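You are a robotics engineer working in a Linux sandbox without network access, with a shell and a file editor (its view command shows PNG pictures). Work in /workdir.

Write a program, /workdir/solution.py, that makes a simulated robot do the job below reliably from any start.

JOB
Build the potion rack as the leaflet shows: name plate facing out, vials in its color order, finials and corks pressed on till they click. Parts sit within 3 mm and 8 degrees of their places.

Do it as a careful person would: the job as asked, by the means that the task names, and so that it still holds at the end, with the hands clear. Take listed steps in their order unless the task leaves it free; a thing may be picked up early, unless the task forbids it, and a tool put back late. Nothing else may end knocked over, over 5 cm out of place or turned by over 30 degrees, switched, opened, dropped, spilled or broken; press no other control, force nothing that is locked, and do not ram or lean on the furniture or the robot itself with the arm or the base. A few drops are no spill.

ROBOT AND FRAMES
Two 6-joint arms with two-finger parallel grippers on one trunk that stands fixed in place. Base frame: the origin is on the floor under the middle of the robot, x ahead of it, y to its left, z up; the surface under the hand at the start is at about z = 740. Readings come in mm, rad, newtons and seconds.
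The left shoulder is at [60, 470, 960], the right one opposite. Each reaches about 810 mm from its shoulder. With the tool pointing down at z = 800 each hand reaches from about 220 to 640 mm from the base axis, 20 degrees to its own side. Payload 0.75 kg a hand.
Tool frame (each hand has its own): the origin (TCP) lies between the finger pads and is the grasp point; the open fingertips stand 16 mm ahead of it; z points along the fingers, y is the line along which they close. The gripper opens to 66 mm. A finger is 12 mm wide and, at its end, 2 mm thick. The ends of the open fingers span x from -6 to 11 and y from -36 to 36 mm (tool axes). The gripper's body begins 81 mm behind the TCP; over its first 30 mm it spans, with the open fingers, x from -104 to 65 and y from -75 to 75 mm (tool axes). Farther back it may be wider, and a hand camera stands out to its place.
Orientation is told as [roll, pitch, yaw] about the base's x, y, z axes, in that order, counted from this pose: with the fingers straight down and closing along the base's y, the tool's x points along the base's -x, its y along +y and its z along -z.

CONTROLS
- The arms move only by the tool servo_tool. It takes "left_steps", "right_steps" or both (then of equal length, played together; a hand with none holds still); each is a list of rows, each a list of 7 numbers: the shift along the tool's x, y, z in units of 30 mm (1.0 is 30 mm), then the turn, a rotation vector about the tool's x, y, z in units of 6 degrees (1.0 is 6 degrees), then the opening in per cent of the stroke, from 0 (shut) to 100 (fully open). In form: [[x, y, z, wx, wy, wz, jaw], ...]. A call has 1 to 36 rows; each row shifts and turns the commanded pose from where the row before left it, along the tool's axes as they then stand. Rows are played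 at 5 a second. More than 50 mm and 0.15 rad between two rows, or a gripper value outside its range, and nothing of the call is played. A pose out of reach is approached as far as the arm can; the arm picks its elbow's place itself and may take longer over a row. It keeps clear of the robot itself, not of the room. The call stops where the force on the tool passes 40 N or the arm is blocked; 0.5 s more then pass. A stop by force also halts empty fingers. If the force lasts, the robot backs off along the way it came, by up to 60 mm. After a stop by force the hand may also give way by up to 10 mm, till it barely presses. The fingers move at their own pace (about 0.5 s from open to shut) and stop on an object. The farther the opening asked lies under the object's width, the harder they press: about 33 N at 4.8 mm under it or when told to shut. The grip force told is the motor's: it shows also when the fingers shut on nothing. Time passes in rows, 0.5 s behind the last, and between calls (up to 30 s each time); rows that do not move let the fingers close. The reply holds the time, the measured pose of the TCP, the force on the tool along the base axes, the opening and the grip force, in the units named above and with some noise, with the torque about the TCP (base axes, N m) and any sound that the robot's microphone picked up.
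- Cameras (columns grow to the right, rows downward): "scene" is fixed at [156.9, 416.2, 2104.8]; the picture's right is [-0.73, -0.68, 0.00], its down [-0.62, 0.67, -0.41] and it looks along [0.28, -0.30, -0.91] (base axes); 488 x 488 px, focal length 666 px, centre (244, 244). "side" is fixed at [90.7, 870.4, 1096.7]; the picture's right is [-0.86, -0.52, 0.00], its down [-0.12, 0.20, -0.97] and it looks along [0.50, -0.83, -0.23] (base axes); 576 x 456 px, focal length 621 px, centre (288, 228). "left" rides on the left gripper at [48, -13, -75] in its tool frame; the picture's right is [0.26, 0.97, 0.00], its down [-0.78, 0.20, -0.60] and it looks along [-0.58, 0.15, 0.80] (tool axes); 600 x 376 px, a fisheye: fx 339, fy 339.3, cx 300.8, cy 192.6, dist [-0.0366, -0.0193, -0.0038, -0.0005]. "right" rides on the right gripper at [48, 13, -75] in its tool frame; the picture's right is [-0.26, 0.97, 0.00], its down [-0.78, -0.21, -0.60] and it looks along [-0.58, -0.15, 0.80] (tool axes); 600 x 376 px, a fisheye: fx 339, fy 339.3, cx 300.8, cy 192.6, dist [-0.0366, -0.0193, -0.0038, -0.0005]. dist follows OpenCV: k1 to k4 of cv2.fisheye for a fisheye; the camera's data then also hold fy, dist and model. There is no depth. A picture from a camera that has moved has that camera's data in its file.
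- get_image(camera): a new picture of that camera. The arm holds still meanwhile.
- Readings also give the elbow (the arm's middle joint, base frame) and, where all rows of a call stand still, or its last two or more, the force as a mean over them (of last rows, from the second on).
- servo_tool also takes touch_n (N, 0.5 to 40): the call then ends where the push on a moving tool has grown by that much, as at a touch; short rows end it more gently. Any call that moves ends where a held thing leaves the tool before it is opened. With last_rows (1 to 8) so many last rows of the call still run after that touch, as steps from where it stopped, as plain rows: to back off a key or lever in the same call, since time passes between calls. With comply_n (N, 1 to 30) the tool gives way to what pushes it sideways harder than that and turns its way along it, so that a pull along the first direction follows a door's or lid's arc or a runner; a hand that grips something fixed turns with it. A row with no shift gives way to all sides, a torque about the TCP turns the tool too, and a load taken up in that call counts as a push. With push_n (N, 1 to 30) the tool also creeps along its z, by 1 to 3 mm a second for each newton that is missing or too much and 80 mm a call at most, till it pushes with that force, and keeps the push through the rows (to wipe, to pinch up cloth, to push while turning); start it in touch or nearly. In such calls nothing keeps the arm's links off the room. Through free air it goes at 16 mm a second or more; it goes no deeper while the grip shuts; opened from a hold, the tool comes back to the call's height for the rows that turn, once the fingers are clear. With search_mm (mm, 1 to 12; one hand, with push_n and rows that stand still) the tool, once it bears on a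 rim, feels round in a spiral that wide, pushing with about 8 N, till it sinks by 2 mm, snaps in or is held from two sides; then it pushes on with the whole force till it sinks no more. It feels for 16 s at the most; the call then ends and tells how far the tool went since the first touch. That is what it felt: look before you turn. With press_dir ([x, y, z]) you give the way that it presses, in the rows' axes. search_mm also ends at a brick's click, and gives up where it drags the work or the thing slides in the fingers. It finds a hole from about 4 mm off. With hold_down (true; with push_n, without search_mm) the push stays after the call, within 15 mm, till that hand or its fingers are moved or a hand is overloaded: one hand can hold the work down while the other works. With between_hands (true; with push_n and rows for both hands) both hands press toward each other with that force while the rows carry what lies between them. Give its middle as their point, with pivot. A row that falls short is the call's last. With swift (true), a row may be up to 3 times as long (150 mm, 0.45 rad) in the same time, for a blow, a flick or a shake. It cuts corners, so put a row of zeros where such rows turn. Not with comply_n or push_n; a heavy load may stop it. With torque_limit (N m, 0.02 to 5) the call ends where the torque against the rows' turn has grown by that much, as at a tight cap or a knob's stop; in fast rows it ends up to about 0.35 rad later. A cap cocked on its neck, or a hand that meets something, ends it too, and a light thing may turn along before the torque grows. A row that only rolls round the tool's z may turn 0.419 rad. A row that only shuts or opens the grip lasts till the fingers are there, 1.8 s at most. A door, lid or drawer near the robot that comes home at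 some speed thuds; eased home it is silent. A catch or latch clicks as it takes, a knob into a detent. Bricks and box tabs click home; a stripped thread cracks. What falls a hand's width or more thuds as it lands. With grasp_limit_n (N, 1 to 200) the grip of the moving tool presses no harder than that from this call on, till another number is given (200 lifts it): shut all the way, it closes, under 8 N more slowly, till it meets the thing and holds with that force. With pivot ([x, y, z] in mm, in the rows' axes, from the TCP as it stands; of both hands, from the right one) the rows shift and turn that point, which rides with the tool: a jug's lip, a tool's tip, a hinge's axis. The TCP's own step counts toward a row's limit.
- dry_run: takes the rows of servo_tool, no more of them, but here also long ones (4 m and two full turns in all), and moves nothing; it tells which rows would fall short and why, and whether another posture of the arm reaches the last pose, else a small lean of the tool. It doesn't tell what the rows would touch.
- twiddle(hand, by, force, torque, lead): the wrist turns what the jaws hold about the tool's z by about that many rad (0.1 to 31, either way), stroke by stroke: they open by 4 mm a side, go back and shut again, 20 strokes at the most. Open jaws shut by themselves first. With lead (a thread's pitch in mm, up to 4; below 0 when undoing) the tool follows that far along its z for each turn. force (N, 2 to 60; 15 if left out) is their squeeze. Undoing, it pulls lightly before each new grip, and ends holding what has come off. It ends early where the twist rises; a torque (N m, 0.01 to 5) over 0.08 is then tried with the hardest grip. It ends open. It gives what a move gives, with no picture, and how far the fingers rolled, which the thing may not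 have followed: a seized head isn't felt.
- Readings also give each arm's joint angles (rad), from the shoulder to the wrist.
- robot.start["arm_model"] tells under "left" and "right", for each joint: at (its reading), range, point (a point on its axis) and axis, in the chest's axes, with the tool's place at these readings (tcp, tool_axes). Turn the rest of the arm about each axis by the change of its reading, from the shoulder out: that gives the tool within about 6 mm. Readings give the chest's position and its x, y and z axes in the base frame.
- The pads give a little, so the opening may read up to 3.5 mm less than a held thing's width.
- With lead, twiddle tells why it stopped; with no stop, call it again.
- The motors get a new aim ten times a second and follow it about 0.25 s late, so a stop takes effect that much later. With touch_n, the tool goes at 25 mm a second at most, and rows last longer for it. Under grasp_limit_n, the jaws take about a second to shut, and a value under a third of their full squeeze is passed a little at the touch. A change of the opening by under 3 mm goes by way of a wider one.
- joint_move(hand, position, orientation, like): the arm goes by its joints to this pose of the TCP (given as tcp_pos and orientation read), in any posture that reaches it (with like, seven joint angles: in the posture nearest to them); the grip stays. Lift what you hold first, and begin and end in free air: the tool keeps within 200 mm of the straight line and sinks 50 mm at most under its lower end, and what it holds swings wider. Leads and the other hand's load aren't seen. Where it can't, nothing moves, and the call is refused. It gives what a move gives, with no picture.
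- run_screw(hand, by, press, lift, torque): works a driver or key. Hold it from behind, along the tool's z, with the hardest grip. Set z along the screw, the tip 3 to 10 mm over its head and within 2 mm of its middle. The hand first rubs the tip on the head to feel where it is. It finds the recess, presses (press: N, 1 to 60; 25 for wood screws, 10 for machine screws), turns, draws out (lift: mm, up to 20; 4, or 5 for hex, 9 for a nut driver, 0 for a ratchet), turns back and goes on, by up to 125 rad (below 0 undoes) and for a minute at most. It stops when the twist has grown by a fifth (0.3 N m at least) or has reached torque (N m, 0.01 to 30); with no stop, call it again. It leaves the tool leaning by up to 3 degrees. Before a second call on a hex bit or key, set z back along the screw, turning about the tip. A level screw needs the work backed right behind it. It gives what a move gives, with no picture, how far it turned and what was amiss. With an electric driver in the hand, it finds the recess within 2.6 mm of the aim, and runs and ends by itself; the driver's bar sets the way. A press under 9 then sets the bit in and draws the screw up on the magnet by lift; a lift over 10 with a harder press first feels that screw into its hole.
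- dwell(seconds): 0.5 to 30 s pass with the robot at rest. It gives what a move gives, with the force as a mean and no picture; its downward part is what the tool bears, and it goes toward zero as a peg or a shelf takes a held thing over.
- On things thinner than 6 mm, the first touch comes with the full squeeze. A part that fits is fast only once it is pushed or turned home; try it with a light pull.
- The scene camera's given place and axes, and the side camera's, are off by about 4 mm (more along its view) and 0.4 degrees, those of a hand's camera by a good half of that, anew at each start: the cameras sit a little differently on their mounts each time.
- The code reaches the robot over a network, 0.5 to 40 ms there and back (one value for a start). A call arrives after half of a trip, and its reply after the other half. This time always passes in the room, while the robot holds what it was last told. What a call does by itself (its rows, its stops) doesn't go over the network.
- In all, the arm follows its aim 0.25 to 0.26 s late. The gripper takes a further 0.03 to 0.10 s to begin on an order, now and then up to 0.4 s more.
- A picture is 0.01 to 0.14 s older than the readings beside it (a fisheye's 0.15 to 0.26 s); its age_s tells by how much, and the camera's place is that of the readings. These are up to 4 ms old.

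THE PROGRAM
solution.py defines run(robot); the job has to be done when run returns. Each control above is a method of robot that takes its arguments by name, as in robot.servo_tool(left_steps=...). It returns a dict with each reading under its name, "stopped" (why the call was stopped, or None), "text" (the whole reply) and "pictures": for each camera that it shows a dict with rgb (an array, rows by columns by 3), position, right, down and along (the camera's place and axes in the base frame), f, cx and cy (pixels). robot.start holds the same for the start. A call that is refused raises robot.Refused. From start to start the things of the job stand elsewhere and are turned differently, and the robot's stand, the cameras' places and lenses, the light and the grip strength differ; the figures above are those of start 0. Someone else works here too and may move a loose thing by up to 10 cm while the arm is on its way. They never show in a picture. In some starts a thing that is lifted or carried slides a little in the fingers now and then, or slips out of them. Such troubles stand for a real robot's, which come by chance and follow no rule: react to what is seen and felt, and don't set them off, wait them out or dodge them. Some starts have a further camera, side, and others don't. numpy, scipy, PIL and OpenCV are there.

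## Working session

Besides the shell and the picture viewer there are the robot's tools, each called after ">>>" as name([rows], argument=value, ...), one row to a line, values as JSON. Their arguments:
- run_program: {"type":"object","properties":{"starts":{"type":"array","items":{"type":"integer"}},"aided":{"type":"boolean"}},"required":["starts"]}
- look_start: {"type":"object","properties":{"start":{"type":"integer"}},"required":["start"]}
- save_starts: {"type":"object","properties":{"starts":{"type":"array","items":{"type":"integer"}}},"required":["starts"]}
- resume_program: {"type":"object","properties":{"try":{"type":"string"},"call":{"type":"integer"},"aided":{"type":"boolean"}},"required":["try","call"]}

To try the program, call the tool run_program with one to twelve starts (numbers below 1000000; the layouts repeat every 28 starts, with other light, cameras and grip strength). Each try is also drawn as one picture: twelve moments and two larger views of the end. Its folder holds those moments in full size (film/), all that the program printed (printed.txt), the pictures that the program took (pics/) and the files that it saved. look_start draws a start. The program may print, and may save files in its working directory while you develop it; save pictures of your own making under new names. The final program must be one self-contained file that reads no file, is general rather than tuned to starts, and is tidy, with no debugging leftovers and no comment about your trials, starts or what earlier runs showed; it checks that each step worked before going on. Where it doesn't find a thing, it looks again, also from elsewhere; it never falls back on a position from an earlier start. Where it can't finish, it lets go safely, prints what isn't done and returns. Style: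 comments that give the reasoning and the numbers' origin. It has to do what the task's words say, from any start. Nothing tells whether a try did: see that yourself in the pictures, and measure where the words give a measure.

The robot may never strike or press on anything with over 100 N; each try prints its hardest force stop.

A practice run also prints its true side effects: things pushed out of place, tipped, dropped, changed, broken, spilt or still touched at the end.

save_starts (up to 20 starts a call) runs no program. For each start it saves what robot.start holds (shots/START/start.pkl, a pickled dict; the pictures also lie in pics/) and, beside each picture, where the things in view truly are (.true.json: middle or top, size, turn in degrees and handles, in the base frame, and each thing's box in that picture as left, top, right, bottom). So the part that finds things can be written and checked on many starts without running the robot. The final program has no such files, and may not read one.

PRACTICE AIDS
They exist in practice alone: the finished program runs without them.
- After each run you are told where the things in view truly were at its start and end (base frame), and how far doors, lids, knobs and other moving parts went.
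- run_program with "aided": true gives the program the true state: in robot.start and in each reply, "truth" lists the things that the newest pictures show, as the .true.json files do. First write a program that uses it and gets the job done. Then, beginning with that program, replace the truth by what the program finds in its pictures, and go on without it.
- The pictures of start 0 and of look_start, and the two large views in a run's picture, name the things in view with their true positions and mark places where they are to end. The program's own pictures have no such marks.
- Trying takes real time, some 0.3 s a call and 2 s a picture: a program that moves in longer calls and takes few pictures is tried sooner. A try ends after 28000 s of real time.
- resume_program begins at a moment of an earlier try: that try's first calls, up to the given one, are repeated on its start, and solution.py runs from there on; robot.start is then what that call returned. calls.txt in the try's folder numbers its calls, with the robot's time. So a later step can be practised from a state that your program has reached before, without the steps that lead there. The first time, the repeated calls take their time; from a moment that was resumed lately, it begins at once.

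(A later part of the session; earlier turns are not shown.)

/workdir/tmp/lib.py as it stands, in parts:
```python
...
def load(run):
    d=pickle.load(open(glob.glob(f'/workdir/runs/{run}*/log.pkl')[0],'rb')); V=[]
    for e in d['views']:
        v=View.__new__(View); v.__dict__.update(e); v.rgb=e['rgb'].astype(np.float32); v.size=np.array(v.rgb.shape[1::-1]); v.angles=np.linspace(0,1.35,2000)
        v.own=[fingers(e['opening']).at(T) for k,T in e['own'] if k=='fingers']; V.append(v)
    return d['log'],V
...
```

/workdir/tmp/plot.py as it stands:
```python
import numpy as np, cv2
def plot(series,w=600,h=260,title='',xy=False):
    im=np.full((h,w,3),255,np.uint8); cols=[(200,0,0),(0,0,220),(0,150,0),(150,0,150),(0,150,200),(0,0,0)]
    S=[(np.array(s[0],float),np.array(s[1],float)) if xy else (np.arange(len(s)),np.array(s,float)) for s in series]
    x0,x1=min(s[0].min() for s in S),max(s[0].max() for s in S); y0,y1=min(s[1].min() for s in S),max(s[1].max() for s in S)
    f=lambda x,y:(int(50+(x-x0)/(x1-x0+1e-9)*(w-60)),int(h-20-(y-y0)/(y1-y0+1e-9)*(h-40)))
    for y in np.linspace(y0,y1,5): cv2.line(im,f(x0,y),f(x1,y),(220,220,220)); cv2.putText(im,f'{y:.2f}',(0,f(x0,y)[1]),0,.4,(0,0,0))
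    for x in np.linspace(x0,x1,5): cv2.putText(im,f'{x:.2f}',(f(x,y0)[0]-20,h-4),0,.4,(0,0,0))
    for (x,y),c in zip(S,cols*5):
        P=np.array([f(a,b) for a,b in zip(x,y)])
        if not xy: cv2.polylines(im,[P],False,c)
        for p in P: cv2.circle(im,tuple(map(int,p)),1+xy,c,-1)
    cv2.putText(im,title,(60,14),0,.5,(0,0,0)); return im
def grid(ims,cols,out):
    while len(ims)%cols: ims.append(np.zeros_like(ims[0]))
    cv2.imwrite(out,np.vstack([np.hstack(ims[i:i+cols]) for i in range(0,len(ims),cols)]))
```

```bash
cd /workdir; cat src/35_find.py src/40_arm.py
```

```text
# ---------------------------------------------------------------------------------------------
# Finding loose parts by their colours
# ---------------------------------------------------------------------------------------------

class Colours:
    """A view at half its resolution, to weigh where it shows a material that nothing known explains."""

    def __init__(self, view):
        self.tints = tint(cv2.resize(view.rgb, None, fx=0.5, fy=0.5, interpolation=cv2.INTER_AREA))
        self.rays = view.rays(np.indices(self.tints.shape[:2])[::-1].reshape(2, -1).T * 2 + 0.5).astype(np.float32)
        self.eye, self.own, self.known = view.eye, view.own, {}

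    def likelihood(self, material):
        if material not in self.known:
            self.known[material] = material.likelihood(self.tints)
        return self.known[material]

    def drawn(self, thing):
        """The pixels that show a thing, how far it is there, and whether dark (a shaded side, a hole)."""
        if thing not in self.known:
            depth, colour, _ = trace([thing], self.eye, self.rays)
            pixels = np.nonzero(np.isfinite(depth))[0]
            dark = (colour[pixels].sum(1) < 260) & isinstance(thing.looks[0], Block)
            self.known[thing] = pixels, depth[pixels].astype(np.float32), dark
        return self.known[thing]

    def evidence(self, material, things):
        """Per pixel: +1 for the material to -1 against it, and the distance to the known things."""
        materials = [CLUTTER, *(thing.material for thing in (*things, *self.own))]
        layers = np.zeros((3, len(self.rays)), np.float32) + np.float32([[5000], [0], [0]])
        for index, (pixels, depth, dark) in enumerate(map(self.drawn, (*things, *self.own)), 1):
            front = depth < layers[0, pixels]
            layers[:, pixels[front]] = depth[front], dark[front], np.full(front.sum(), index)
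        depth, dark, which = layers.reshape(3, *self.tints.shape[:2])
        which = which.astype(int)
        shown = {m: np.array([n is m for n in materials], np.float32)[which] for m in materials}
        shown[DARK_WOOD] = np.maximum(shown.get(DARK_WOOD, 0), dark)
        known = sum(cv2.dilate(where, np.ones((3, 3))) * self.likelihood(m) for m, where in shown.items())
        other = sum(0.15 * self.likelihood(m) for m in (CLUTTER, *POTIONS.values()) if m is not material)
        own = self.likelihood(material)
        own, known, other = np.array([own, known, other]) / (own + known + other)
        # At a thing's border the colours mix; such pixels speak neither for it nor against it.
        value = own - known - other * (1 - cv2.dilate(own, np.ones((3, 3))))
        # The leaflet has the kit's own colours printed on it.
        return np.dstack([np.minimum(value, 1 - 0.8 * shown.get(PAPER, 0)), cv2.erode(depth, np.ones((2, 2)))])


@functools.cache
def outlines(shape, count=60):
    """For each 6 degrees between a lathe's axis and the eye: points that evenly cover its outline,
    with the eye towards +x, and that outline's area."""
    middle, size = shape.corners.mean(0), norm(np.ptp(shape.corners, axis=0))
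    scatter = (np.outer(np.arange(4000), (0.754878, 0.569840)) % 1 - 0.5) * size
    points, areas = [], []
    for R in map(rot_y, np.arange(0, 181, 6) * DEG):
        eye = middle + 2000 * R[:, 2]
        rays = unit(middle + scatter @ R[:, :2].T - eye)
        depth = shape.hit(eye, rays, UP)[0]
        hits = np.nonzero(np.isfinite(depth))[0]
        points.append(eye + rays[hits[:count]] * depth[hits[:count], None])
        areas.append(size ** 2 * len(hits) / len(rays))
    return np.array(points), np.array(areas)


def resting_height(part, centres, axes, middle):
    """The height of a round part's point `middle` when the part is let down onto the fixtures."""
    z, r = part.shapes[0].profile[1:-1].T
    rims = centres[..., None, :] + (z - middle[2])[:, None] * axes[..., None, :]
    return centres[..., 2] + (ground(rims) + r * norm(axes[..., None, :2]) - rims[..., 2]).max(-1)


class Hunt:
    """Looks for one kind of round part in some views, in front of the known things."""

    def __init__(self, part, views, things):
        self.part, self.things = part, things
        self.views = [(view, view.colours.evidence(part.material, things)) for view in views]
        self.look = part.looks[0]
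        self.middle = self.look.corners.mean(0)

    @staticmethod
    def weigh(view, evidence, points):
        """The evidence at these points, and its weight: none where hidden, less from afar."""
        pixels, distance = view.project(points), norm(points - view.eye)
        value, depth = np.moveaxis(interpolate(evidence, (pixels - 0.5) / 2), -1, 0)
        return value, (view.inside(pixels) & (depth > distance - 8)) * np.minimum((250 / distance) ** 2, 1.5)

    def support(self, centres, axes, views=None):
        """For each pose: the area (mm^2) that speaks for it less that against it, and the sum of both."""
        points, areas = outlines(self.look)
        total = np.zeros((2, len(centres)))
        for view, evidence in views or self.views:
            sight = unit(view.eye - centres)
            index = np.arccos(np.clip((sight * axes).sum(1), -1, 1)) / (6 * DEG)
            side = unit(np.cross(axes, sight) + 1e-9)
            frames = np.stack([np.cross(side, axes), side, axes], 1)
            value, weight = self.weigh(view, evidence,
                                       centres[:, None] + (points[np.rint(index).astype(int)] - self.middle) @ frames)
            total += np.interp(index, np.arange(len(areas)), areas) * (np.array([value, abs(value)]) * weight).mean(2)
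        return total

    def agreement(self, thing):
        """From +1, where all that is seen of the thing has its colour, to -1; and how many views' worth is seen."""
        gain, seen = self.support(apply(thing.T, [self.middle]), thing.axis[None])[:, 0]
        return gain / (seen + 1e-9), seen / outlines(self.look)[1].mean()

    def seeds(self, count, around=None, within=np.inf):
        """The most promising places, on the ground or (for tall parts) a little over it."""
        places = np.stack(np.meshgrid(np.arange(TABLE_EDGE, 300, 4), np.arange(-520, 521, 4), indexing='ij'), -1)
        scores, layers = [], [np.dstack([places, ground(places) + h]) for h in {12, max(12, self.middle[2])}]
        for points in layers:
            value, weight = np.moveaxis([self.weigh(*view, points) for view in self.views], 1, 0)
            scores.append(cv2.GaussianBlur((value * weight).sum(0) / (weight.sum(0) + 0.4), (0, 0), 1))
        score, points = np.max(scores, 0), np.choose(np.argmax(scores, 0)[..., None], layers)
        score[norm(places - (0 if around is None else around[:2])) > within] = -1
        peaks = (score == cv2.dilate(score, np.ones((7, 7)))) & (score > 0)
        points = points[peaks][np.argsort(-score[peaks])]
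        return points[np.min([thing.distance(points) for thing in self.things], 0) > 2][:count]

    def pose_near(self, seed):
        """The best pose near a place, with its score: chains of random steps climb from several guesses.
        The first chain stays upright and the second on its head."""
        rng, length = np.random.default_rng(0), np.ptp(self.look.corners[:, 2])
        views = sorted(self.views, key=lambda view: -self.weigh(*view, seed + 15 * np.eye(3))[1].sum())[:6]

        def score(centres, axes):
            """Lifts the poses out of the ground. One that floats counts for less: it has to lie on some part."""
            rest = resting_height(self.part, centres, axes, self.middle)
            centres[..., 2] = np.maximum(centres[..., 2], rest - 0.5)
            gain, seen = self.support(centres.reshape(-1, 3), axes.reshape(-1, 3), views).reshape(2, *rest.shape)
            # A slanting pose bends to the picture's flaws, so it has to be clearly better than a standing one.
            return gain - seen * (0.04 * np.clip(centres[..., 2] - rest - 1, 0, 6) + 0.06 * (axes[..., 2] < 1))

        axes = unit(rng.standard_normal((400, 3)) * (1, 1, 0.6))
        centres = seed + axes * rng.uniform(-0.4, 0.4, (400, 1)) * length + rng.normal(0, 2.5, (400, 3))
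        centres[::2, 2] = TABLE_Z
        best = np.argsort(-score(centres, axes))[:5]
        centres, axes = np.vstack([seed, seed, centres[best]]), np.vstack([UP, -UP, axes[best]])
        for turn, size in enumerate(np.geomspace(4, 0.4, 12)):
            noise = rng.standard_normal((2, len(axes), 24, 3)) * size * np.linspace(0, 1.3, 24)[:, None]
            trials, turned = centres[:, None] + noise[0], unit(axes[:, None] + noise[1] * 2.5 / length)
            trials[:2, :, 2], turned[:2] = TABLE_Z, np.array([[UP], [-UP]])
            scores = score(trials, turned)
            pick = np.arange(len(axes)), scores.argmax(1)
            centres, axes, scores = trials[pick], turned[pick], scores[pick]
            if turn == 4:       # the worst free chain goes on from the best one, end for end
                worst, top = 2 + scores[2:].argmin(), 2 + scores[2:].argmax()
                centres[worst], axes[worst] = centres[top], -axes[top]
        scores[1] += 0.05 * abs(scores[1]) if self.part.kind == 'cork' else -np.inf
        k = scores.argmax()
        R = turn_onto(UP, axes[k])
        thing = self.part.at(pose(centres[k] + 0.5 * (k < 2) * UP - R @ self.middle, R))
        thing.scores = scores
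        return scores[k], self.neck_up(thing) if thing.kind in POTIONS and k > 1 else thing

    def neck_up(self, vial):
        """The potion looks the same from both ends. The clear neck is the end that is higher,
        that isn't inside something else, and that shows greener than what lies beside it."""
        other = vial.at(vial.T @ pose(2 * self.middle, rot_y(np.pi)))
        votes = []
        for thing in (vial, other):
            neck, sums = apply(thing.T, np.outer(np.linspace(72, 86, 8), UP)), np.zeros(2)
            for view, evidence in self.views:
                side = unit(np.cross(thing.axis, view.eye - neck[0]))
                points = neck[:, None] + np.outer((-19, -16, -7, -3, 3, 7, 16, 19), side)
                warmth = tint(view.sample(view.project(points)))[..., 0]
                weight = self.weigh(view, evidence, points)[1].min() * norm(np.cross(thing.axis, unit(view.eye - neck[0])))
                beside = [np.median(warmth[:, :2]), np.median(warmth[:, 6:])]
                if abs(beside[0] - beside[1]) < 0.04:
                    sums += weight * np.array([np.clip(np.mean(beside) - np.median(warmth[:, 2:6]), -0.05, 0.08), 1])
            room = min(t.distance(neck).min() for t in self.things)
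            votes.append(sums[0] / (sums[1] + 0.5) / 0.02 + 6 * thing.axis[2] + 0.4 * min(room - 5, 0))
        vial.votes = other.votes = votes
        return (vial, other)[np.argmax(votes)]


def sharpened(thing, views, things):
    """The thing with its pose fitted to the edges in the views; one that stands stays standing."""
    stands = abs(thing.axis[2]) > 0.9999
    fit = Fit(views, [thing], things, thing.centre,
              spread((1.5, 1.5, 0), 0) if stands else spread(1.2, 1.5 / thing.radius))
    return thing.at(fit.M @ thing.T) if fit.share > 0.4 else thing


def find_parts(wanted, views, things, around=None, within=np.inf):
    """As many of the wanted round parts as the views clearly show, besides the known things."""
    found = []
    for part, count in collections.Counter(wanted).items():
        hunt = Hunt(part, views, [*things, *found])
        guesses = sorted(map(hunt.pose_near, hunt.seeds(count + 2, around, within)), key=lambda guess: -guess[0])
        for _, thing in guesses:
            # What is taken explains its pixels, so that they can't count for a second guess.
            agreement, seen = hunt.agreement(thing)
            apart = all(t.distance(thing.centre) > 3 for t in hunt.things)
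            thing.agreement = agreement, seen
            if count and apart and agreement > 0.2 and seen > 0.5:
                near = sorted(views, key=lambda view: -Hunt.weigh(view, dict(hunt.views)[view], thing.centre[None])[1])
                found.append(sharpened(thing, near[:3], hunt.things))
                hunt, count = Hunt(part, views, [*things, *found]), count - 1
            elif apart: REJECTED.append(thing)
    return found
REJECTED = []

def find_leaflet(views):
    """The leaflet's pose: its margin is white, and the table just in front of it and beside it is not."""
    rim = np.array([(0, y, 3) for y in range(-200, 201, 20)]
                   + [(0, y, z) for y in (-206, 206) for z in range(10, 200, 15)], float)
    beyond = np.where(rim[:, 2:] > 5, rim * (1, 219 / 206, 1), rim - (8, 0, 4))
    rng, best = np.random.default_rng(0), np.zeros((1, 3))
    maps = [(view, view.colours.evidence(PAPER, [*FIXTURES, *BASKETS])) for view in views]
    for size in np.geomspace(1, 0.03, 9):
        trials = best[rng.integers(0, len(best), 500)] + size * rng.standard_normal((500, 3)) * (30, 50, 8 * DEG)
        poses = [motion(np.r_[x, y, 0, 0, 0, yaw], LEAFLET.T[:3, 3]) @ LEAFLET.T for x, y, yaw in trials]
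        score = 0
        for sign, points in ((1, rim), (-1, beyond)):
            points = np.array([apply(T, points) for T in poses])
            for view in maps:
                value, weight = Hunt.weigh(*view, points)
                score += sign * (value * (weight > 0)).sum(1)
        best = trials[np.argsort(-score)[:15]]
    return LEAFLET.at(poses[score.argmax()])


# ---------------------------------------------------------------------------------------------
# An arm. Its joints: turn about the upright, shoulder, elbow, forearm roll, wrist bend, wrist roll.
# ---------------------------------------------------------------------------------------------

# Link lengths from robot.start['arm_model']; the upper arm is cranked by 60 mm.
UPPER_ARM, CRANK, FOREARM, HAND = np.hypot(300, 60), np.arctan2(60, 300), 300.0, 199.7
# The joint ranges less a reserve for corrections. They also keep the elbow and the wrist from
# coming straight, where a small move of the tool takes a large move of the joints.
LOWEST = np.array([-2.0, -1.2, 0.38, -2.6, 0.22, -2.9])
HIGHEST = np.array([2.0, 1.19, 2.75, 2.6, 2.05, 2.9])
FINGERS_DOWN = np.diag([-1.0, 1.0, -1.0])
FULL_OPENING = 66.0


def links(q):
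    """The elbow, the wrist and the tool's pose, from the shoulder."""
    q = np.moveaxis(q, -1, 0)
    plane = rot_z(q[0])
    elbow = (plane @ rot_y(q[1] + CRANK))[..., 2] * UPPER_ARM
    forearm = plane @ rot_y(q[1] + q[2])
    wrist = elbow + forearm[..., 2] * FOREARM
    R = forearm @ rot_z(q[3]) @ rot_y(q[4]) @ rot_z(q[5])
    return elbow, wrist, pose(wrist + R[..., 2] * HAND, R)


def joints_for(T):
    """The joints that give the tool this pose, or the stretched arm where it is out of reach."""
    wrist = T[..., :3, 3] - T[..., :3, 2] * HAND
    turn = np.arctan2(wrist[..., 1], wrist[..., 0])
    bend = np.arccos(np.clip((norm(wrist) ** 2 - UPPER_ARM ** 2 - FOREARM ** 2) / (2 * UPPER_ARM * FOREARM), -1, 1))
    lean = (np.arctan2(norm(wrist[..., :2]), wrist[..., 2])
            - np.arctan2(FOREARM * np.sin(bend), UPPER_ARM + FOREARM * np.cos(bend)))
    M = (rot_z(turn) @ rot_y(lean + bend)).swapaxes(-1, -2) @ T[..., :3, :3]
    return np.stack([turn, lean - CRANK, bend + CRANK, np.arctan2(M[..., 1, 2], M[..., 0, 2]),
                     np.arccos(np.clip(M[..., 2, 2], -1, 1)), np.arctan2(M[..., 2, 1], -M[..., 2, 0])], -1)


def reserve(q):
    """How far the joints are inside their ranges."""
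    return np.minimum(q - LOWEST, HIGHEST - q).min(-1)


def pointing(heading, tilt):
    """The tool's axes with the fingers tilted from straight down towards a heading, the camera behind them."""
    return rot_z(heading) @ rot_y(-tilt) @ FINGERS_DOWN


def lead(q, direction):
    """How far the command stands ahead of a joint that has just moved in that direction (+1, -1).

    Measured on slow ramps. Friction and sag grow with the load, so with the reach of the wrist.
    """
    far = (norm(links(q)[1][:2]) - 390) / 170
    forward = np.array([0.1, 0.5 - 0.35 * max(far, -0.3), 0.4 + 0.15 * far, 0.15, 0.15, 0.2])
    backward = np.array([0.1, 0.9 + 0.85 * max(far, -0.7), 0.4 - 0.2 * far, 0.15, 0.15, 0.2])
    return DEG * ((forward - backward) + direction * (forward + backward)) / 2


# A joint at rest breaks free this much beyond its lead, and then jumps by about as much.
STICK = DEG * np.array([0.15, 0.3, 0.3, 0.3, 0.3, 0.3])


def slopes_of(function, x):
    """How the pose that a function gives changes with each of its arguments."""
    here = function(x)
    return np.array([difference(function(x + 1e-5 * e), here) / 1e-5 for e in np.eye(len(x))]).T


class Arm:
    """Moves one arm, and learns from its camera where its tool truly is.

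    The readings are off as if each joint had an offset and the shoulder stood elsewhere. `errors`
    holds these (6 and 3 numbers), the camera's error on its mount (6) and what is left over in
    the present posture (6). A Kalman filter refines them with each picture of the board.
    """
    MOUNT, LEFT_OVER = slice(9, 15), slice(15, 21)
    LEFT_OVER_SPREAD = spread(0.6, 0.2 * DEG)

    def __init__(self, robot, side, base):
        self.robot, self.side, self.base = robot, side, base
        self.sign = 1 if side == 'left' else -1
        self.shoulder = np.add(robot.start['chest position'], robot.start['arm_model'][side]['point'][1])
        self.note(robot.start)
        self.aim, self.jaw, self.load = self.q.copy(), self.opening, None
        self.nominal_mount = inverse(self.read) @ View(robot.start['pictures'][side]).T
        self.errors = np.zeros(21)
        self.doubt = np.diag(np.r_[[2.2 * DEG] * 6, 10, 10, 6, [2.5] * 3, [0.3 * DEG] * 3, [0] * 6] ** 2)
        self.doubt[self.LEFT_OVER, self.LEFT_OVER] = self.LEFT_OVER_SPREAD
        self.looked_from = self.q

    def note(self, reply):
        R = Rotation.from_euler('xyz', reply[self.side + '_orientation']).as_matrix() @ FINGERS_DOWN
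        self.read = pose(reply[self.side + '_tcp_pos'], R)
        self.q = joints_for(shifted(self.read, -self.shoulder))
        self.opening, self.reply = reply[self.side + '_width'], reply

    # Where things truly are

    def tool(self, q=None, errors=None):
        """The tool's true pose in the world at the joint readings q."""
        q, e = self.q if q is None else q, self.errors if errors is None else errors
        return self.base @ shifted(links(q + e[:6])[2], self.shoulder + e[6:9]) @ motion(e[self.LEFT_OVER], 0 * UP)

    def joints(self, T):
        """The joint readings at which the tool truly has the pose T."""
        e = self.errors
        T = inverse(self.base) @ T @ inverse(motion(e[self.LEFT_OVER], 0 * UP))
        return joints_for(shifted(T, -self.shoulder - e[6:9])) - e[:6]

    def mount(self, errors):
        return motion(errors[self.MOUNT], self.nominal_mount[:3, 3]) @ self.nominal_mount

    def learn(self, camera, view, movers, scenery):
        """Fit things of known pose in the view, and correct the errors that `camera` depends on."""
        J = slopes_of(camera, self.errors)
        cov = J @ self.doubt @ J.T
        cov = (cov + cov.T) / 2
        fit = Fit([view], movers, scenery, view.eye, cov)
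        fit.good = fit.share > 0.5 and fit.count > 60
        if fit.good:
            seen, before = inverse(fit.M) @ view.T, self.errors
            for _ in range(3):
                J = slopes_of(camera, self.errors)
                gain = self.doubt @ J.T @ np.linalg.inv(J @ self.doubt @ J.T)
                self.errors = before + gain @ (difference(seen, camera(self.errors)) + J @ (self.errors - before))
            # Half of the information only: the sizes of the things are a little off as well.
            self.doubt = np.linalg.inv(np.linalg.inv(self.doubt) + J.T @ fit.info @ J / 2)
        return fit

    def look(self, scenery):
        """A picture from this hand, set right in the world by the fixtures that it shows."""
        view = View(self.robot.get_image(camera=self.side)['pictures'][self.side])
        q = joints_for(shifted(view.T @ inverse(self.nominal_mount), -self.shoulder))
        keep = np.ones(21)
        keep[self.LEFT_OVER] = np.exp(-0.02 - norm(q - self.looked_from) / 0.4)
        self.errors, self.doubt, self.looked_from = keep * self.errors, np.outer(keep, keep) * self.doubt, q
        self.doubt[self.LEFT_OVER, self.LEFT_OVER] += (1 - keep[-1] ** 2) * self.LEFT_OVER_SPREAD

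        def camera(errors):
            return self.tool(q, errors) @ self.mount(errors)

        def set_right():
            own = [fingers(self.opening)] + ([self.load] if self.load else [])
            view.T, view.own = camera(self.errors), [t.at(self.tool(q) @ t.T) for t in own]

        set_right()
        view.balance([*FIXTURES, *scenery])
        view.fit = self.learn(camera, view, FIXTURES, scenery)
        set_right()
        return view

    def learn_mount(self, view):
        """The fingers in the picture tell how the camera sits on the hand."""
        view = view.moved(self.mount(self.errors) @ inverse(view.T))
        view.own = []
        return self.learn(self.mount, view, [fingers(self.opening)], [])

    # Moving

    def play(self, aims, jaw=None, **options):
        """Send the commanded joints as rows; returns why the arm stopped, or None."""
        self.jaw = self.jaw if jaw is None else jaw
        rows, ends = [], []
        for aim in aims:
            last = ends[-1] if ends else self.aim
            step = difference(links(aim)[2], links(last)[2])
            pieces = int(max(norm(step[:3]) / 42, norm(step[3:]) / 0.13)) + 1      # under the row limits
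            for a, b in itertools.pairwise(np.linspace(last, aim, pieces + 1)):
                step = inverse(links(a)[2]) @ links(b)[2]
                rows.append([*(step[:3, 3] / 30).tolist(), *(rot_vector(step[:3, :3]) / (6 * DEG)).tolist(),
                             float(np.clip(100 * self.jaw / FULL_OPENING, 0, 100))])
                ends.append(b)
        for first in range(0, len(rows), 36):
            self.note(self.robot.servo_tool(**{self.side + '_steps': rows[first:first + 36]}, **options))
            self.aim = ends[first:first + 36][-1]
            if self.reply['stopped']:
                self.aim = self.q.copy()        # a stop puts the command on the reading
                return self.reply['stopped']
        return None

    def follow(self, path, jaw=None, speed=36.0, **options):
        """Go through a path of joint readings, at up to `speed` mm a row, easing in and out."""
        path, start = np.array([self.q, *path]), self.q
        steps = np.array([difference(links(b)[2], links(a)[2]) for a, b in itertools.pairwise(path)])
        turns = np.maximum(norm(steps[:, 3:]), 0.7 * abs(np.diff(path, axis=0)).max(1))
        length = np.r_[0, np.cumsum(np.maximum(norm(steps[:, :3]), 300 * turns) / speed + 1e-9)]
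        count = int(length[-1] + 2.5)
        pace = np.minimum(np.minimum(np.arange(count) + 0.7, np.arange(count)[::-1] + 0.4), 2)
        at = np.cumsum(pace) / pace.sum() * length[-1]
        targets = np.array([np.interp(at, length, column) for column in path.T]).T
        # A joint that is to move gets its lead at once, so that all start together.
        ahead, aims = self.aim - self.q, []
        coming = np.r_[targets[1:], targets[-1:]] - np.r_[[self.q], targets[:-1]]
        for q, change in zip(targets, coming):
            ahead = np.where(abs(change) > 0.05 * DEG, lead(q, np.sign(change)), ahead)
            aims.append(q + ahead)
        stopped = self.play(aims + aims[-1:], jaw, **options)
        if not stopped:
            self.find_aim(self.q - start)
        return stopped

    def find_aim(self, moved):
        """The command can't be read, but in free air it lies within the friction of the reading."""
        ahead = np.clip(self.aim - self.q, lead(self.q, -1) - STICK, lead(self.q, 1) + STICK)
        self.aim = self.q + np.where(abs(moved) > DEG, (ahead + lead(self.q, np.sign(moved))) / 2, ahead)

    def line(self, T, start=None):
        """The joints along the straight way to the pose T."""
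        start = self.tool() if start is None else start
        step = difference(T, start)
        count = int(max(norm(step[:3]) / 8, norm(step[3:]) / 0.05)) + 1
        return [self.joints(motion(step * k / count, start[:3, 3]) @ start) for k in range(1, count + 1)]

    def settle(self, T, point=(0, 0, 0), within=(0.8, 0.8, 1.5, 1.0), slant=UP, tries=6):
        """Trim the pose till a point of the tool is `within` (x, y, z in mm, degrees) of its place.

        Each joint that moves adds a jump of its own, so the fewest and finest joints are used.
        """
        weigh = np.diag(1 / np.r_[within[:3], [within[3] * DEG] * 3])
        weigh[:2, 2] = -slant[:2] / slant[2] / within[:2]
        for _ in range(tries):
            miss = weigh @ difference(T @ pose(point), self.tool() @ pose(point))
            if abs(miss).max() < 1:
                break
            J = weigh @ slopes_of(lambda q: self.tool(q) @ pose(point), self.q)
            best, change = miss @ miss, None
            for used in itertools.islice(itertools.product((0, 1), repeat=6), 1, None):
                step = np.linalg.lstsq(J * used, miss, rcond=1e-6)[0]
                step = np.sign(step) * np.maximum(abs(step), 0.8 * STICK) * used
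                cost = norm(miss - J @ step) ** 2 + norm(norm(J.T) * used * STICK / 2.5) ** 2
                if cost < best:
                    best, change = cost, step
            if change is None:
                break
            # Small steps need the full breakaway lead for a moment.
            aim = np.where(change != 0, self.q + change + lead(self.q, np.sign(change)), self.aim)
            aim = np.where(change * (aim - self.aim) > 0, aim, self.aim + change / 2)
            start = self.q
            if self.play([aim, aim]):
                break
            self.find_aim(self.q - start)
        return difference(T @ pose(point), self.tool() @ pose(point))
```

```bash
cd /workdir; cat dev/log.py dev/e6.py tmp/lib.py tmp/build.py tmp/all27.sh
```

```text
# ---- dev logging
import pickle,time
np.set_printoptions(precision=2,suppress=True,linewidth=200)
LOG=[]
class Spy:
    def __init__(s,robot): s.r=robot; s.start=robot.start; s.Refused=robot.Refused; s.n=0; s.real=0; s.truth=robot.start.get('truth')
    def __getattr__(s,name):
        def call(**k):
            t=time.time(); r=getattr(s.r,name)(**k); s.n+=1; s.real+=time.time()-t
            if r.get('truth'): s.truth=r['truth']
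            LOG.append(dict(n=s.n,name=name,args=k,r={a:b for a,b in r.items() if a!='pictures'},real=time.time()-t)); return r
        return call
VIEWS=[]
def keep(v,**k):
    w=copy.copy(v); w.rgb=np.clip(v.rgb,0,255).astype(np.uint8); f=w.__dict__.pop('fit',None)
    VIEWS.append(dict(n=len(LOG),rgb=w.rgb,T=v.T,focal=v.focal,middle=v.middle,radii=v.radii,own=[(t.kind,t.T) for t in v.own],**k))
def save(): pickle.dump(dict(log=LOG,views=VIEWS),open('log.pkl','wb'))
def tool_R(yaw,tilt,roll=0): return rot_z(yaw)@rot_y(-tilt)@FINGERS_DOWN@rot_z(roll)
def azimuth(A,p): d=np.array(p)-apply(A.base,A.shoulder); return np.arctan2(d[1],d[0])
def goto(A,T,jaw=None):
    q=A.joints(T)
    if not in_range(q,.05): print('RANGE',q)
    return A.follow(np.linspace(A.q,q,20)[1:],jaw)
def look(A,scenery=(RAIL,PLATE),tag=''):
    t=time.process_time(); v=A.look(list(scenery)); f=v.fit
    if not f.good or norm(f.step[:3])>2.5: print(A.side[0],len(VIEWS),tag,'share %.2f n %d'%(f.share,f.count),'step',np.r_[f.step[:3],f.step[3:]/DEG],'%.1fs'%(time.process_time()-t))
    keep(v,side=A.side,tag=tag,opening=A.opening,tool=A.tool(),errors=A.errors,q=A.q); return v
def begin(robot):
    global O,L,R
    base=find_board(robot.start['pictures']['scene'])
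    L,R=Arm(robot,'left',base),Arm(robot,'right',base)
    O=np.array([t for t in robot.start['truth'] if t['name']=='rack rail'][0]['centre'])-(120,25,765)
    return L,R
def park(B): p=(-230,B.sign*480,1000); goto(B,pose(p,tool_R(azimuth(B,p),0)))
def calib(A):
    s=A.sign
    for p,tilt,dy in(((-130,s*130,960),0,0),((-60,s*60,930),15,0),((-20,s*330,940),0,-1.2)):
        goto(A,pose(p,tool_R(azimuth(A,p)+s*dy,tilt*DEG))); v=A.look([RAIL,PLATE]); A.learn_mount(v)
def grip(A,jaw,n=1,**k): A.play([A.aim]*n,jaw,**k)
def extra(r): return [l for l in r['text'].split('\n') if not l.startswith(('left','right','chest','t:'))]
def pick(A,p,tilt,dy=0,jaw=50,**k):
    Rm=tool_R(azimuth(A,p)+dy,tilt*DEG); T=pose(p,Rm)@pose((-3,0,0))
    goto(A,shifted(T,UP*110),66); A.follow(A.line(T@pose((0,0,-45)))); look(A,tag='pre')
    A.follow(A.line(T),jaw,speed=15); e=A.settle(T); look(A,tag='at'); grip(A,0,**k); 
    print('picked',e[:3],A.opening,A.reply[A.side+'_finger_force'],extra(A.reply)); return A.tool()
PAD=np.array([3.,0,9])
def take(A,thing,h,Rm,jaw=50,high=900,scen=()):
    "grasp thing at local point h"
    p=apply(thing.T,h); T=pose(p,Rm)@pose(-PAD); pre=T@pose((0,0,-45))
    if A.tool()[2,3]<high-20: A.follow(A.line(shifted(A.tool(),UP*(high-A.tool()[2,3]))))
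    goto(A,shifted(pre,UP*max(0,high-pre[2,3])),66); A.follow(A.line(pre)); look(A,scen,tag='pre')
    A.follow(A.line(T),jaw,speed=15); e=A.settle(T); grip(A,0)
    G=inverse(A.tool())@thing.T; G[1,3]-=apply(G,h)[1]; A.load=thing.at(G)
    print('took',thing.kind,e[:3],A.opening,A.reply[A.side+'_finger_force'],extra(A.reply))
def err(A,goal): return difference(A.tool()@A.load.T,goal)
def put(A,goal,depth,high,off=(0,0),scen=(),push=None,search=5,release=True):
    T=shifted(goal,(*off,0))@inverse(A.load.T); here=A.tool()
    A.follow(A.line(shifted(here,UP*(high-here[2,3]))),speed=25); look(A,scen,tag='lifted')
    goto(A,shifted(T,UP*max(high-T[2,3],depth+10))); look(A,scen,tag='over')
    H=shifted(T,UP*(depth+5)); A.follow(A.line(H),speed=15); look(A,scen,tag='hover'); e=A.settle(H,A.load.T[:3,3],(.6,.6,2,.6)); print('  hover',e[:3],e[3:]/DEG,A.opening)
    s=A.follow(A.line(shifted(T,-UP*1)),speed=5); e=err(A,goal); print('  down',e[:3],e[3:]/DEG,A.reply[A.side+'_ft_force'],s,extra(A.reply))
    if e[2]>1.5 or push:
        k=dict(search_mm=search) if search and (e[2]>depth-2 or not push) else {}
        t=A.reply['t']; s=A.play([A.aim]*(2 if k else 10),push_n=push or 8,press_dir=(-A.tool()[2,:3]).tolist(),**k); e=err(A,goal); A.aim=A.q+lead(A.q,0)
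        print('  push',k,e[:3],e[3:]/DEG,A.reply[A.side+'_ft_force'],s,extra(A.reply),'%.1fs'%(A.reply['t']-t))
    look(A,scen,tag='in')
    if release:
        grip(A,A.opening+8,2); A.load=None; print('  open',difference(A.tool(),T)[:3],extra(A.reply))
        A.follow(A.line(A.tool()@pose((0,0,-45))),speed=12); print('  out',difference(A.tool(),T@pose((0,0,-45)))[:3]); grip(A,66); look(A,scen,tag='after')
def turned(A,thing,place,dy=0):
    "goal pose of a round part, so that the tool points away from the shoulder"
    yaw=azimuth(A,place)+dy; G=A.load.T; x=G[:3,:3].T@(-1,0,0.)
    return pose(place,rot_z(yaw-np.arctan2(x[1],x[0])))
def observe(B,c,dist=250,tilt=20,dy=0):
    Rm=tool_R(azimuth(B,c)+dy,tilt*DEG); cam=pose((0,0,0),Rm)@B.nominal_mount
    goto(B,pose(c-dist*cam[:3,2]-cam[:3,3],Rm),66)
def both(A,B,scen,tag,**k):
    a=look(A,scen,tag); b=look(B,[*scen,A.load.at(A.tool()@A.load.T),fingers(A.opening).at(A.tool())],tag+'*')
    for v in VIEWS[-2:]: v.update(part=A.tool()@A.load.T,kind=A.load.kind,wtool=A.tool(),wopen=A.opening,**k)
    return a,b
def arc(A,point):
    J=slopes_of(lambda q:A.tool(q)@pose(point),A.q)[:3,1]; return J/J[2],J[2]
def dip(A,point,z,rows=3):
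    "shoulder alone, to height z"
    d=(z-apply(A.tool(),point)[2])/arc(A,point)[1]; aims=[]
    for k in range(1,rows+1):
        a=A.aim.copy(); a[1]=A.q[1]+d*k/rows+lead(A.q,np.sign(d))[1]; aims.append(a)
    return A.play(aims+aims[-1:])
exec(open('/workdir/dev/log.py').read())
VP=[(-180,100,960,-15,0),(-180,250,940,-75,12),(20,330,940,-80,12),(60,450,940,-90,12),(-50,260,940,15,0),(-130,450,940,-90,12),(-250,330,940,0,0)]
def run(robot):
    robot=Spy(robot); t0=time.time()
    L,R=begin(robot)
    try:
      park(R)
      for A in(L,R):
        for k,(x,y,z,yaw,tilt) in enumerate(VP):
            goto(A,pose((x,A.sign*y,z),tool_R(A.sign*yaw*DEG,tilt*DEG))); v=A.look([RAIL,PLATE])
            keep(v,side=A.side,opening=A.opening,tool=A.tool(),errors=A.errors,q=A.q,share=v.fit.share,count=v.fit.count,step=v.fit.step,base=A.base)
            if k<3: A.learn_mount(v)
        park(A)
      v=View(robot.get_image(camera='scene')['pictures']['scene']).moved(L.base); keep(v,side='scene',opening=0)
    finally:
        save(); print(int(time.time()-t0),int(R.reply['t']))
import glob,pickle,sys,time,json
for _f in sorted(glob.glob('/workdir/src/*.py')): exec(compile(open(_f).read(),_f,'exec'))
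np.set_printoptions(precision=2,suppress=True,linewidth=200)
sys.path.append('/workdir/tmp')
from plot import plot,grid
from truth import truth
def start(s): return pickle.load(open(f'/workdir/shots/{s}/start.pkl','rb'))
def origin(s): r=[t for t in truth(s%28) if t['name']=='rack rail'][0]['centre']; return np.array([r[0]-120,r[1]-25,0.])
def read_pose(r,h): return pose(r[h+'_tcp_pos'],Rotation.from_euler('xyz',r[h+'_orientation']).as_matrix()@np.diag([-1.,1,-1]))
def draw(v,fits=(),sc=1,box=None,gamma=1,text=None):
    x0,y0,x1,y1=box or (0,0,*v.size)
    M=np.array([[sc,0,(0.5-x0)*sc-.5],[0,sc,(0.5-y0)*sc-.5]],np.float32)
    im=cv2.warpAffine((255*(np.clip(v.rgb,0,255)/255)**gamma).astype(np.uint8),M,(int((x1-x0)*sc),int((y1-y0)*sc)),flags=cv2.INTER_CUBIC)
    for f in fits:
        if hasattr(f,'found'):
            for q,g in zip(f.pixels,f.found): cv2.circle(im,tuple(np.rint((q+.5-(x0,y0))*sc-.5).astype(int)),1,(0,255,0) if g else(255,0,0),-1)
    if text: cv2.putText(im,text,(3,14),0,.45,(0,0,0),3);cv2.putText(im,text,(3,14),0,.45,(255,255,0))
    return im[...,::-1].copy()
def load(run):
    d=pickle.load(open(glob.glob(f'/workdir/runs/{run}*/log.pkl')[0],'rb')); V=[]
    for e in d['views']:
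        v=View.__new__(View); v.__dict__.update(e); v.rgb=e['rgb'].astype(np.float32); v.size=np.array(v.rgb.shape[1::-1]); v.angles=np.linspace(0,1.35,2000)
        v.own=[fingers(e['opening']).at(T) for k,T in e['own'] if k=='fingers']; V.append(v)
    return d['log'],V
def crop(v,c,half=50,px=400,R=None):
    "a pinhole view at c, upright in the world"
    z=unit(np.array(c)-v.eye); x=unit(np.cross(z,UP if R is None else R)); y=np.cross(z,x); g=(np.arange(px)+.5-px/2)*2*half/px
    P=np.array(c)+g[None,:,None]*x+g[:,None,None]*y
    im=cv2.remap(v.rgb,v.project(P).astype(np.float32),None,cv2.INTER_CUBIC)
    def proj(X): d=np.asarray(X)-v.eye; d=d*(norm(np.array(c)-v.eye)/(d@z))[...,None]; return np.stack([d@x,d@y],-1)*px/2/half+px/2-.5
    return np.clip(im,0,255).astype(np.uint8)[...,::-1].copy(),proj
KINDS={t.kind:t for t in(RAIL,PLATE,POST,FINIAL,STOPPER,*VIALS.values())}
def overlay(v,things,sc=1,box=None,gamma=.8,text=None,col=(0,255,255)):
    im=draw(v,sc=sc,box=box,gamma=gamma,text=text); x0,y0=(box or (0,0))[:2]
    for t in things:
        for s in t.looks:
            e=s.edges(apply(inverse(t.T),v.eye))
            if not len(e): continue
            P=apply(t.T,e[:,:3]); P=P[trace([t],v.eye,unit(P-v.eye))[0]>norm(P-v.eye)-1.5]
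            for q in v.project(P): cv2.circle(im,tuple(np.rint((q+.5-(x0,y0))*sc-.5).astype(int)),0 if sc<1.5 else 1,col,-1)
    return im
SURVEYS=(28,29,30,33,35,37,44,46,47,48,49,55)
def kind_of(name): return [k for k in KINDS if k in name.split()][0]
def true_things(s):
    "upright/inverted parts as Things (tilted ones get .odd)"
    out=[]
    for t in truth(s%28):
        k=KINDS[kind_of(t['name'])]; c=np.array(t['centre'])-origin(s)
        if k.kind in('rail','plate'): th=k.at(k.T)
        else:
            R=rot_y(np.pi if t['tilt']==180 else 0); th=k.at(pose(c-R@k.middle,R))
        th.odd=5<t['tilt']<175; th.tilt=t['tilt']; out.append(th)
    return out
import glob,sys
out=''.join(open(f).read() for f in sorted(glob.glob('/workdir/src/*.py')))
if sys.argv[1]=='final': out=''.join(l for l in out.splitlines(True) if not l.rstrip().endswith('#dev'))
elif sys.argv[1]!='-': out+='\n\n'+open(sys.argv[1]).read()
compile(out,'solution.py','exec'); open('/workdir/solution.py','w').write(out); print(len(out.splitlines()),'lines')
export OMP_NUM_THREADS=1; for s in 28 29 30 33 35 37 44 46 47 48 49 55; do echo $s; done | xargs -P2 -n1 timeout 60 python3 tmp/t27.py 2>&1 | grep -v rms
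```

View /workdir/start0/pics/000_side.png

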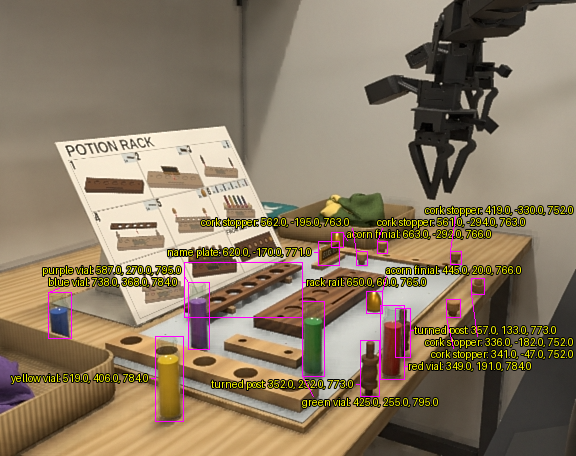

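```bash
cd /workdir; cat tmp/t27.py; cat tmp/truth.py; time sh tmp/all27.sh; ls runs; ls tmp | head -100
```

```text
exec(open('tmp/lib.py').read())
for s in map(int,sys.argv[1:]):
    log,V=load(f'011_start{s}'); TT=true_things(s); S=V[14]; S.own=[]; S.balance(FIXTURES); V=V[:14]; t0=time.time(); REJECTED.clear()
    lf=find_leaflet(V+[S]); t1=time.time(); known=[*FIXTURES,*BASKETS,lf,RAIL,PLATE]
    F=find_parts(ROUND_PARTS,V,known); print(s,len(F),'leaflet',lf.T[:2,3],np.arctan2(lf.T[1,0],lf.T[0,0]).round(2),'%.1f %.1f'%(t1-t0,time.time()-t1),'min agr %.2f'%min(f.agreement[0] for f in F),'rej',[(r.kind,round(float(r.agreement[0]),2)) for r in REJECTED if r.agreement[0]>0])
    E=[]
    for f in F:
        t=min((t for t in TT if t.kind==f.kind),key=lambda t:norm(t.centre-f.centre)); e=f.centre-t.centre; tilt=angle_between(f.axis,UP)/DEG; E.append(e)
        if norm(e)>2 or abs(tilt-t.tilt)>5 or f.agreement[0]<.45 or (t.odd and f.kind in POTIONS): print('   ',f.kind,t.centre,'err',e,'tilt %d true %d'%(tilt,t.tilt),'axis',f.axis,np.array(f.agreement),(f.scores/f.scores.max())[:2],np.array(getattr(f,'votes',[])))
    print('    rms',np.sqrt(np.median(np.array(E)**2,0)))
    pickle.dump([(f.kind,f.T) for f in [lf,*F]],open(f'tmp/found{s}.pkl','wb'))
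import json,glob,pickle,numpy as np
def truth(s):
    out=[]
    for f in sorted(glob.glob(f'/workdir/shots/{s}/pics/*.true.json')):
        for t in json.load(open(f))['things']:
            if not any(o['name']==t['name'] and o['centre']==t['centre'] for o in out): out.append(t)
    return sorted(out,key=lambda t:t['name'])
if __name__=='__main__':
    for s in range(28):
        T=truth(s)
        st=pickle.load(open(f'/workdir/shots/{s}/start.pkl','rb'))
        print(s,len(T),list(st['pictures']),'L',st['left_tcp_pos'],'R',st['right_tcp_pos'])
        print('   ','; '.join(f"{t['name'].split()[0 if 'vial' in t['name'] or 'cork' in t['name'] else 1]} {int(t['centre'][0])},{int(t['centre'][1])},{int(t['centre'][2])}"+(f" y{int(t['yaw'])}" if t['tilt'] not in (0,180) or t['name'] in('name plate','rack rail') else '')+(f" T{t['tilt']}" if t['tilt'] else '') for t in T))
29 14 leaflet [243.43  27.31] -0.02 3.9 9.3 min agr 0.73 rej [('red', 0.6)]
28 14 leaflet [194.09   0.07] -0.01 3.9 9.7 min agr 0.90 rej [('yellow', 0.37), ('blue', 1.0), ('blue', 1.0)]
30 14 leaflet [219.49 -20.94] 0.05 3.8 9.4 min agr 0.74 rej [('red', 0.62), ('yellow', 0.04), ('blue', 0.96), ('blue', 1.0)]
    yellow [ 67. 347. 792.] err [-0.75 -0.44 -0.3 ] tilt 24 true 24 axis [0.03 0.41 0.91] [0.94 3.72] [ 0.5 -inf] [ 7.21 -9.12]
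33 14 leaflet [199.    61.94] 0.07 3.8 9.9 min agr 0.80 rej [('yellow', 0.07), ('blue', 0.76), ('post', 0.99)]
    green [ 29. 380. 753.] err [-0.71  0.19  1.07] tilt 91 true 90 axis [-0.    1.   -0.02] [1.  4.1] [0.14 -inf] [2.09 0.41]
    blue [-32. 386. 753.] err [ 0.31 -0.08  1.06] tilt 90 true 90 axis [ 0.03  1.   -0.01] [0.99 4.12] [0.06 -inf] [1.46 0.39]
35 14 leaflet [230.5   2.8] 0.05 3.9 10.4 min agr 0.77 rej [('red', 0.63), ('cork', 0.02)]
    blue [210. 167. 777.] err [ 0.72 -0.16  1.13] tilt 50 true 50 axis [ 0.77 -0.02  0.64] [0.98 1.26] [0.29 -inf] [ 4.76 -6.38]
37 14 leaflet [212.79 -13.3 ] -0.07 3.7 10.3 min agr 0.27 rej []
    cork [ 124. -171.  763.] err [-0.17 -1.   -0.  ] tilt 0 true 0 axis [0. 0. 1.] [0.27 1.11] [1.   0.33] []
44 14 leaflet [250.93  31.33] -0.03 4.1 9.4 min agr 0.69 rej []
    red [209. 119. 757.] err [ 1.26 -0.61  0.01] tilt 85 true 85 axis [1.   0.06 0.08] [0.96 1.67] [-0.16  -inf] [ 1.01 -2.59]
46 14 leaflet [234.08 -93.66] 0.19 4.1 9.9 min agr 0.80 rej [('cork', 0.0)]
    yellow [112. 347. 792.] err [-0.75 -0.44  0.12] tilt 21 true 21 axis [0.01 0.37 0.93] [0.97 3.7 ] [0.63 -inf] [ 7.02 -9.25]
47 14 leaflet [237.96   2.39] 0.08 3.5 9.9 min agr 0.88 rej [('yellow', 0.05)]
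    purple [126. 347. 792.] err [-0.03 -0.06  0.37] tilt 21 true 21 axis [0.01 0.37 0.93] [0.92 3.48] [0.62 -inf] [ 6.9  -9.33]
48 14 leaflet [227.69  11.68] -0.1 3.7 10.3 min agr 0.85 rej []
    blue [ 46. 376. 753.] err [-0.66 -0.38  0.34] tilt 90 true 90 axis [-0.13  0.99 -0.01] [0.85 3.66] [0.15 -inf] [ 2.89 -0.75]
49 14 leaflet [251.77 -72.37] 0.01 4.1 8.4 min agr 0.61 rej [('red', 0.64)]
55 14 leaflet [225.01 -59.28] 0.04 3.7 9.2 min agr 0.69 rej [('blue', 0.26), ('blue', 0.71)]
003_start0
004_start0
005_start3
006_start4
007_start4
008_start4
009_start4
010_start22
010_start4
011_start28
011_start29
011_start30
011_start33
011_start35
011_start37
011_start44
011_start46
011_start47
011_start48
011_start49
011_start55
a.png
all27.sh
b.png
ba.pkl
ba.py
build.py
c.png
col.pkl
fing.py
found28.pkl
found29.pkl
found30.pkl
found33.pkl
found35.pkl
found37.pkl
found44.pkl
found46.pkl
found47.pkl
found48.pkl
found49.pkl
found55.pkl
geo.py
lib.py
loc004.pkl
mont.py
o1
o2
plot.py
t1.py
t10.py
t11.py
t12.py
t13.py
t14.py
t15.py
t16.py
t2.py
t20.py
t21.py
t22.py
t23.py
t24.py
t25.py
t26.py
t27.py
t28.py
t29.py
t3.py
t30.py
t31.py
t4.py
t5.py
t6.py
t7.py
t8.py
t9.py
truth.py
real	1m24.650s
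user	2m42.365s
sys	0m3.847s
```

```bash
cd /workdir; cat > tmp/t40.py <<'E'
exec(open('tmp/lib.py').read())
for s in (28,47):
    d=pickle.load(open(f'runs/011_start{s}/log.pkl','rb'))['log']
    for nm in ('servo_tool','get_image'):
        r=[e['real'] for e in d if e['name']==nm]; print(s,nm,len(r),sum(r),np.median(r))
    print(open(f'runs/011_start{s}/printed.txt').read()[-100:])
print(d[3]['r']['text'])
print(d[3]['r'].keys())
im=[cv2.resize(cv2.imread(f),None,fx=1.3,fy=1.3) for f in ('shots/3/pics/000_scene.png','shots/9/pics/000_scene.png')]
cv2.imwrite('tmp/a.png',np.hstack(im))
E
python3 tmp/t40.py; ls runs/011_start28 runs/011_start28/pics | head -30; cat runs/011_start28/pics/*5_left.json | head -30; cat dev/e5.py
```

```text
28 servo_tool 17 32.22727990150452 1.9876840114593506
28 get_image 15 25.019049167633057 1.2095539569854736
60 53

47 servo_tool 17 31.10853886604309 1.9053497314453125
47 get_image 15 17.428465604782104 1.3148598670959473
51 56

t: 8.8
left_tcp_pos: [254.7, 292.0, 936.8]
left_orientation: [0.064, -0.115, -1.41]
left_ft_force: [2.4, -1.5, -0.1]
left_moment: [0.12, 0.13, 0.02]
left_width: 66.0
left_finger_force: 0.1
left_joint angles: [0.723, -0.302, 0.0, 2.32, 0.026, 0.997, -0.696]
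left_elbow: [34.5, 492.1, 1263.2]
right_tcp_pos: [201.1, -444.7, 998.4]
right_orientation: [0.012, -0.01, 0.182]
right_ft_force: [1.1, 1.1, 1.7]
right_moment: [-0.02, 0.02, 0.01]
right_width: 66.0
right_finger_force: 0.1
right_joint angles: [0.159, -0.737, 0.0, 2.388, 0.012, 1.482, -0.024]
right_elbow: [-97.5, -492.4, 1221.8]
left joints allow a turn about the tool's z of: [2.269, -3.665]
chest position: [0.1, -0.0, 960.2]
chest axes: [[1.0, 0.0, 0.0], [0.0, 1.0, 0.0], [0.0, 0.0, 1.0]]
dict_keys(['stopped', 'text', 't', 'left_tcp_pos', 'left_orientation', 'left_ft_force', 'left_moment', 'left_width', 'left_finger_force', 'left_joint angles', 'left_elbow', 'right_tcp_pos', 'right_orientation', 'right_ft_force', 'right_moment', 'right_width', 'right_finger_force', 'right_joint angles', 'right_elbow', "left joints allow a turn about the tool's z of", 'chest position', 'chest axes', 'truth'])
runs/011_start28:
calls.txt
film
film.png
log.pkl
pics
printed.txt
solution.py

runs/011_start28/pics:
000_left.json
000_left.png
000_right.json
000_right.png
000_scene.json
000_scene.png
000_side.json
000_side.png
003_left.json
003_left.png
006_left.json
006_left.png
008_left.json
008_left.png
010_left.json
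010_left.png
013_left.json
013_left.png
015_left.json
015_left.png
{"position": [387.2, 545.4, 1000.7], "right": [0.9585, 0.2716, -0.0876], "down": [0.234, -0.5725, 0.7858], "along": [0.1632, -0.7737, -0.6123], "f": 339.0, "cx": 300.8, "cy": 192.6, "fy": 339.3, "dist": [-0.0366, -0.0193, -0.0038, -0.0005], "model": "fisheye", "age_s": 0.211}exec(open('/workdir/dev/log.py').read())
def run(robot):
    robot=Spy(robot); t0=time.time()
    L,R=begin(robot); D={}
    try:
      park(R); A=L
      p=(-30,60,900); goto(A,pose(p,tool_R(azimuth(A,p),20*DEG))); A.look([RAIL,PLATE])
      c=A.aim.copy(); c=A.q+lead(A.q,0); m=np.array([.5,0,1,1,1,1])*DEG
      def rec(tag,aims): A.play(aims); D.setdefault(tag,[]).append((np.array(aims),A.q.copy(),A.reply['left_mean force'] if 'left_mean force' in A.reply else A.reply['left_ft_force'],A.reply['left_moment'],A.tool()))
      for k in range(16):
          a=c+m*(0 if k<6 else (k-5)*.04); rec('again',[a-m*1.3,a-m*1.3,a,a])
      for k in range(14):
          a=c+m*(0 if k<5 else (k-4)*.04); rec('again1',[a-m*1.6,a,a])
      for k in range(14):
          a=c+m*(0 if k<5 else (k-4)*.04); rec('dither',[a-m*1.4,a+m*1.1,a-m*.8,a+m*.6,a-m*.4,a+m*.2,a])
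      for amp in(.4,.5,.6,.7,.8,.9,1,1.2):
          for s in(1,1,-1,-1):
              a=A.q+lead(A.q,0); a[1]=A.aim[1]; rec('pulse',[a+m*amp*s,a,a])
      for p,tilt,dy in(((-90,70,751),40,0),((-90,70,751),0,0),((-90,70,751),30,1.3)):
          Rm=tool_R(azimuth(A,p)+dy,tilt*DEG); T=pose(p,Rm)@pose((-8 if tilt else -3,0,-16))
          goto(A,shifted(T,UP*140),0); A.look([RAIL,PLATE]); A.follow(A.line(shifted(T,UP*4)),speed=20); A.follow(A.line(shifted(T,-UP*1)),speed=4)
          q0=A.q.copy(); J=slopes_of(lambda q:A.tool(q)@pose((5,0,16)),q0)[:3]; K=np.array([200,157,200,40,40,14])*1000.; rad=np.array([np.cos(q0[0]),np.sin(q0[0]),0]); tan=np.cross(UP,rad)
          for F in(-UP*2,-UP*8,-UP*16,-UP*24,-UP*24+rad*6,-UP*24-rad*6,-UP*24+tan*6,-UP*24-tan*6,-UP*24,-UP*12,-UP*2):
              a=q0+lead(q0,np.sign(J.T@F))+J.T@F/K; rec(f'press{tilt}',[(A.aim+a)/2,a,a,a,a]); 
          A.follow(A.line(shifted(T,UP*140)),speed=20)
    finally:
        pickle.dump(D,open('d.pkl','wb')); save(); print('calls',robot.n,'real',robot.real,time.time()-t0,'sim',L.reply['t'],R.reply['t'])
```

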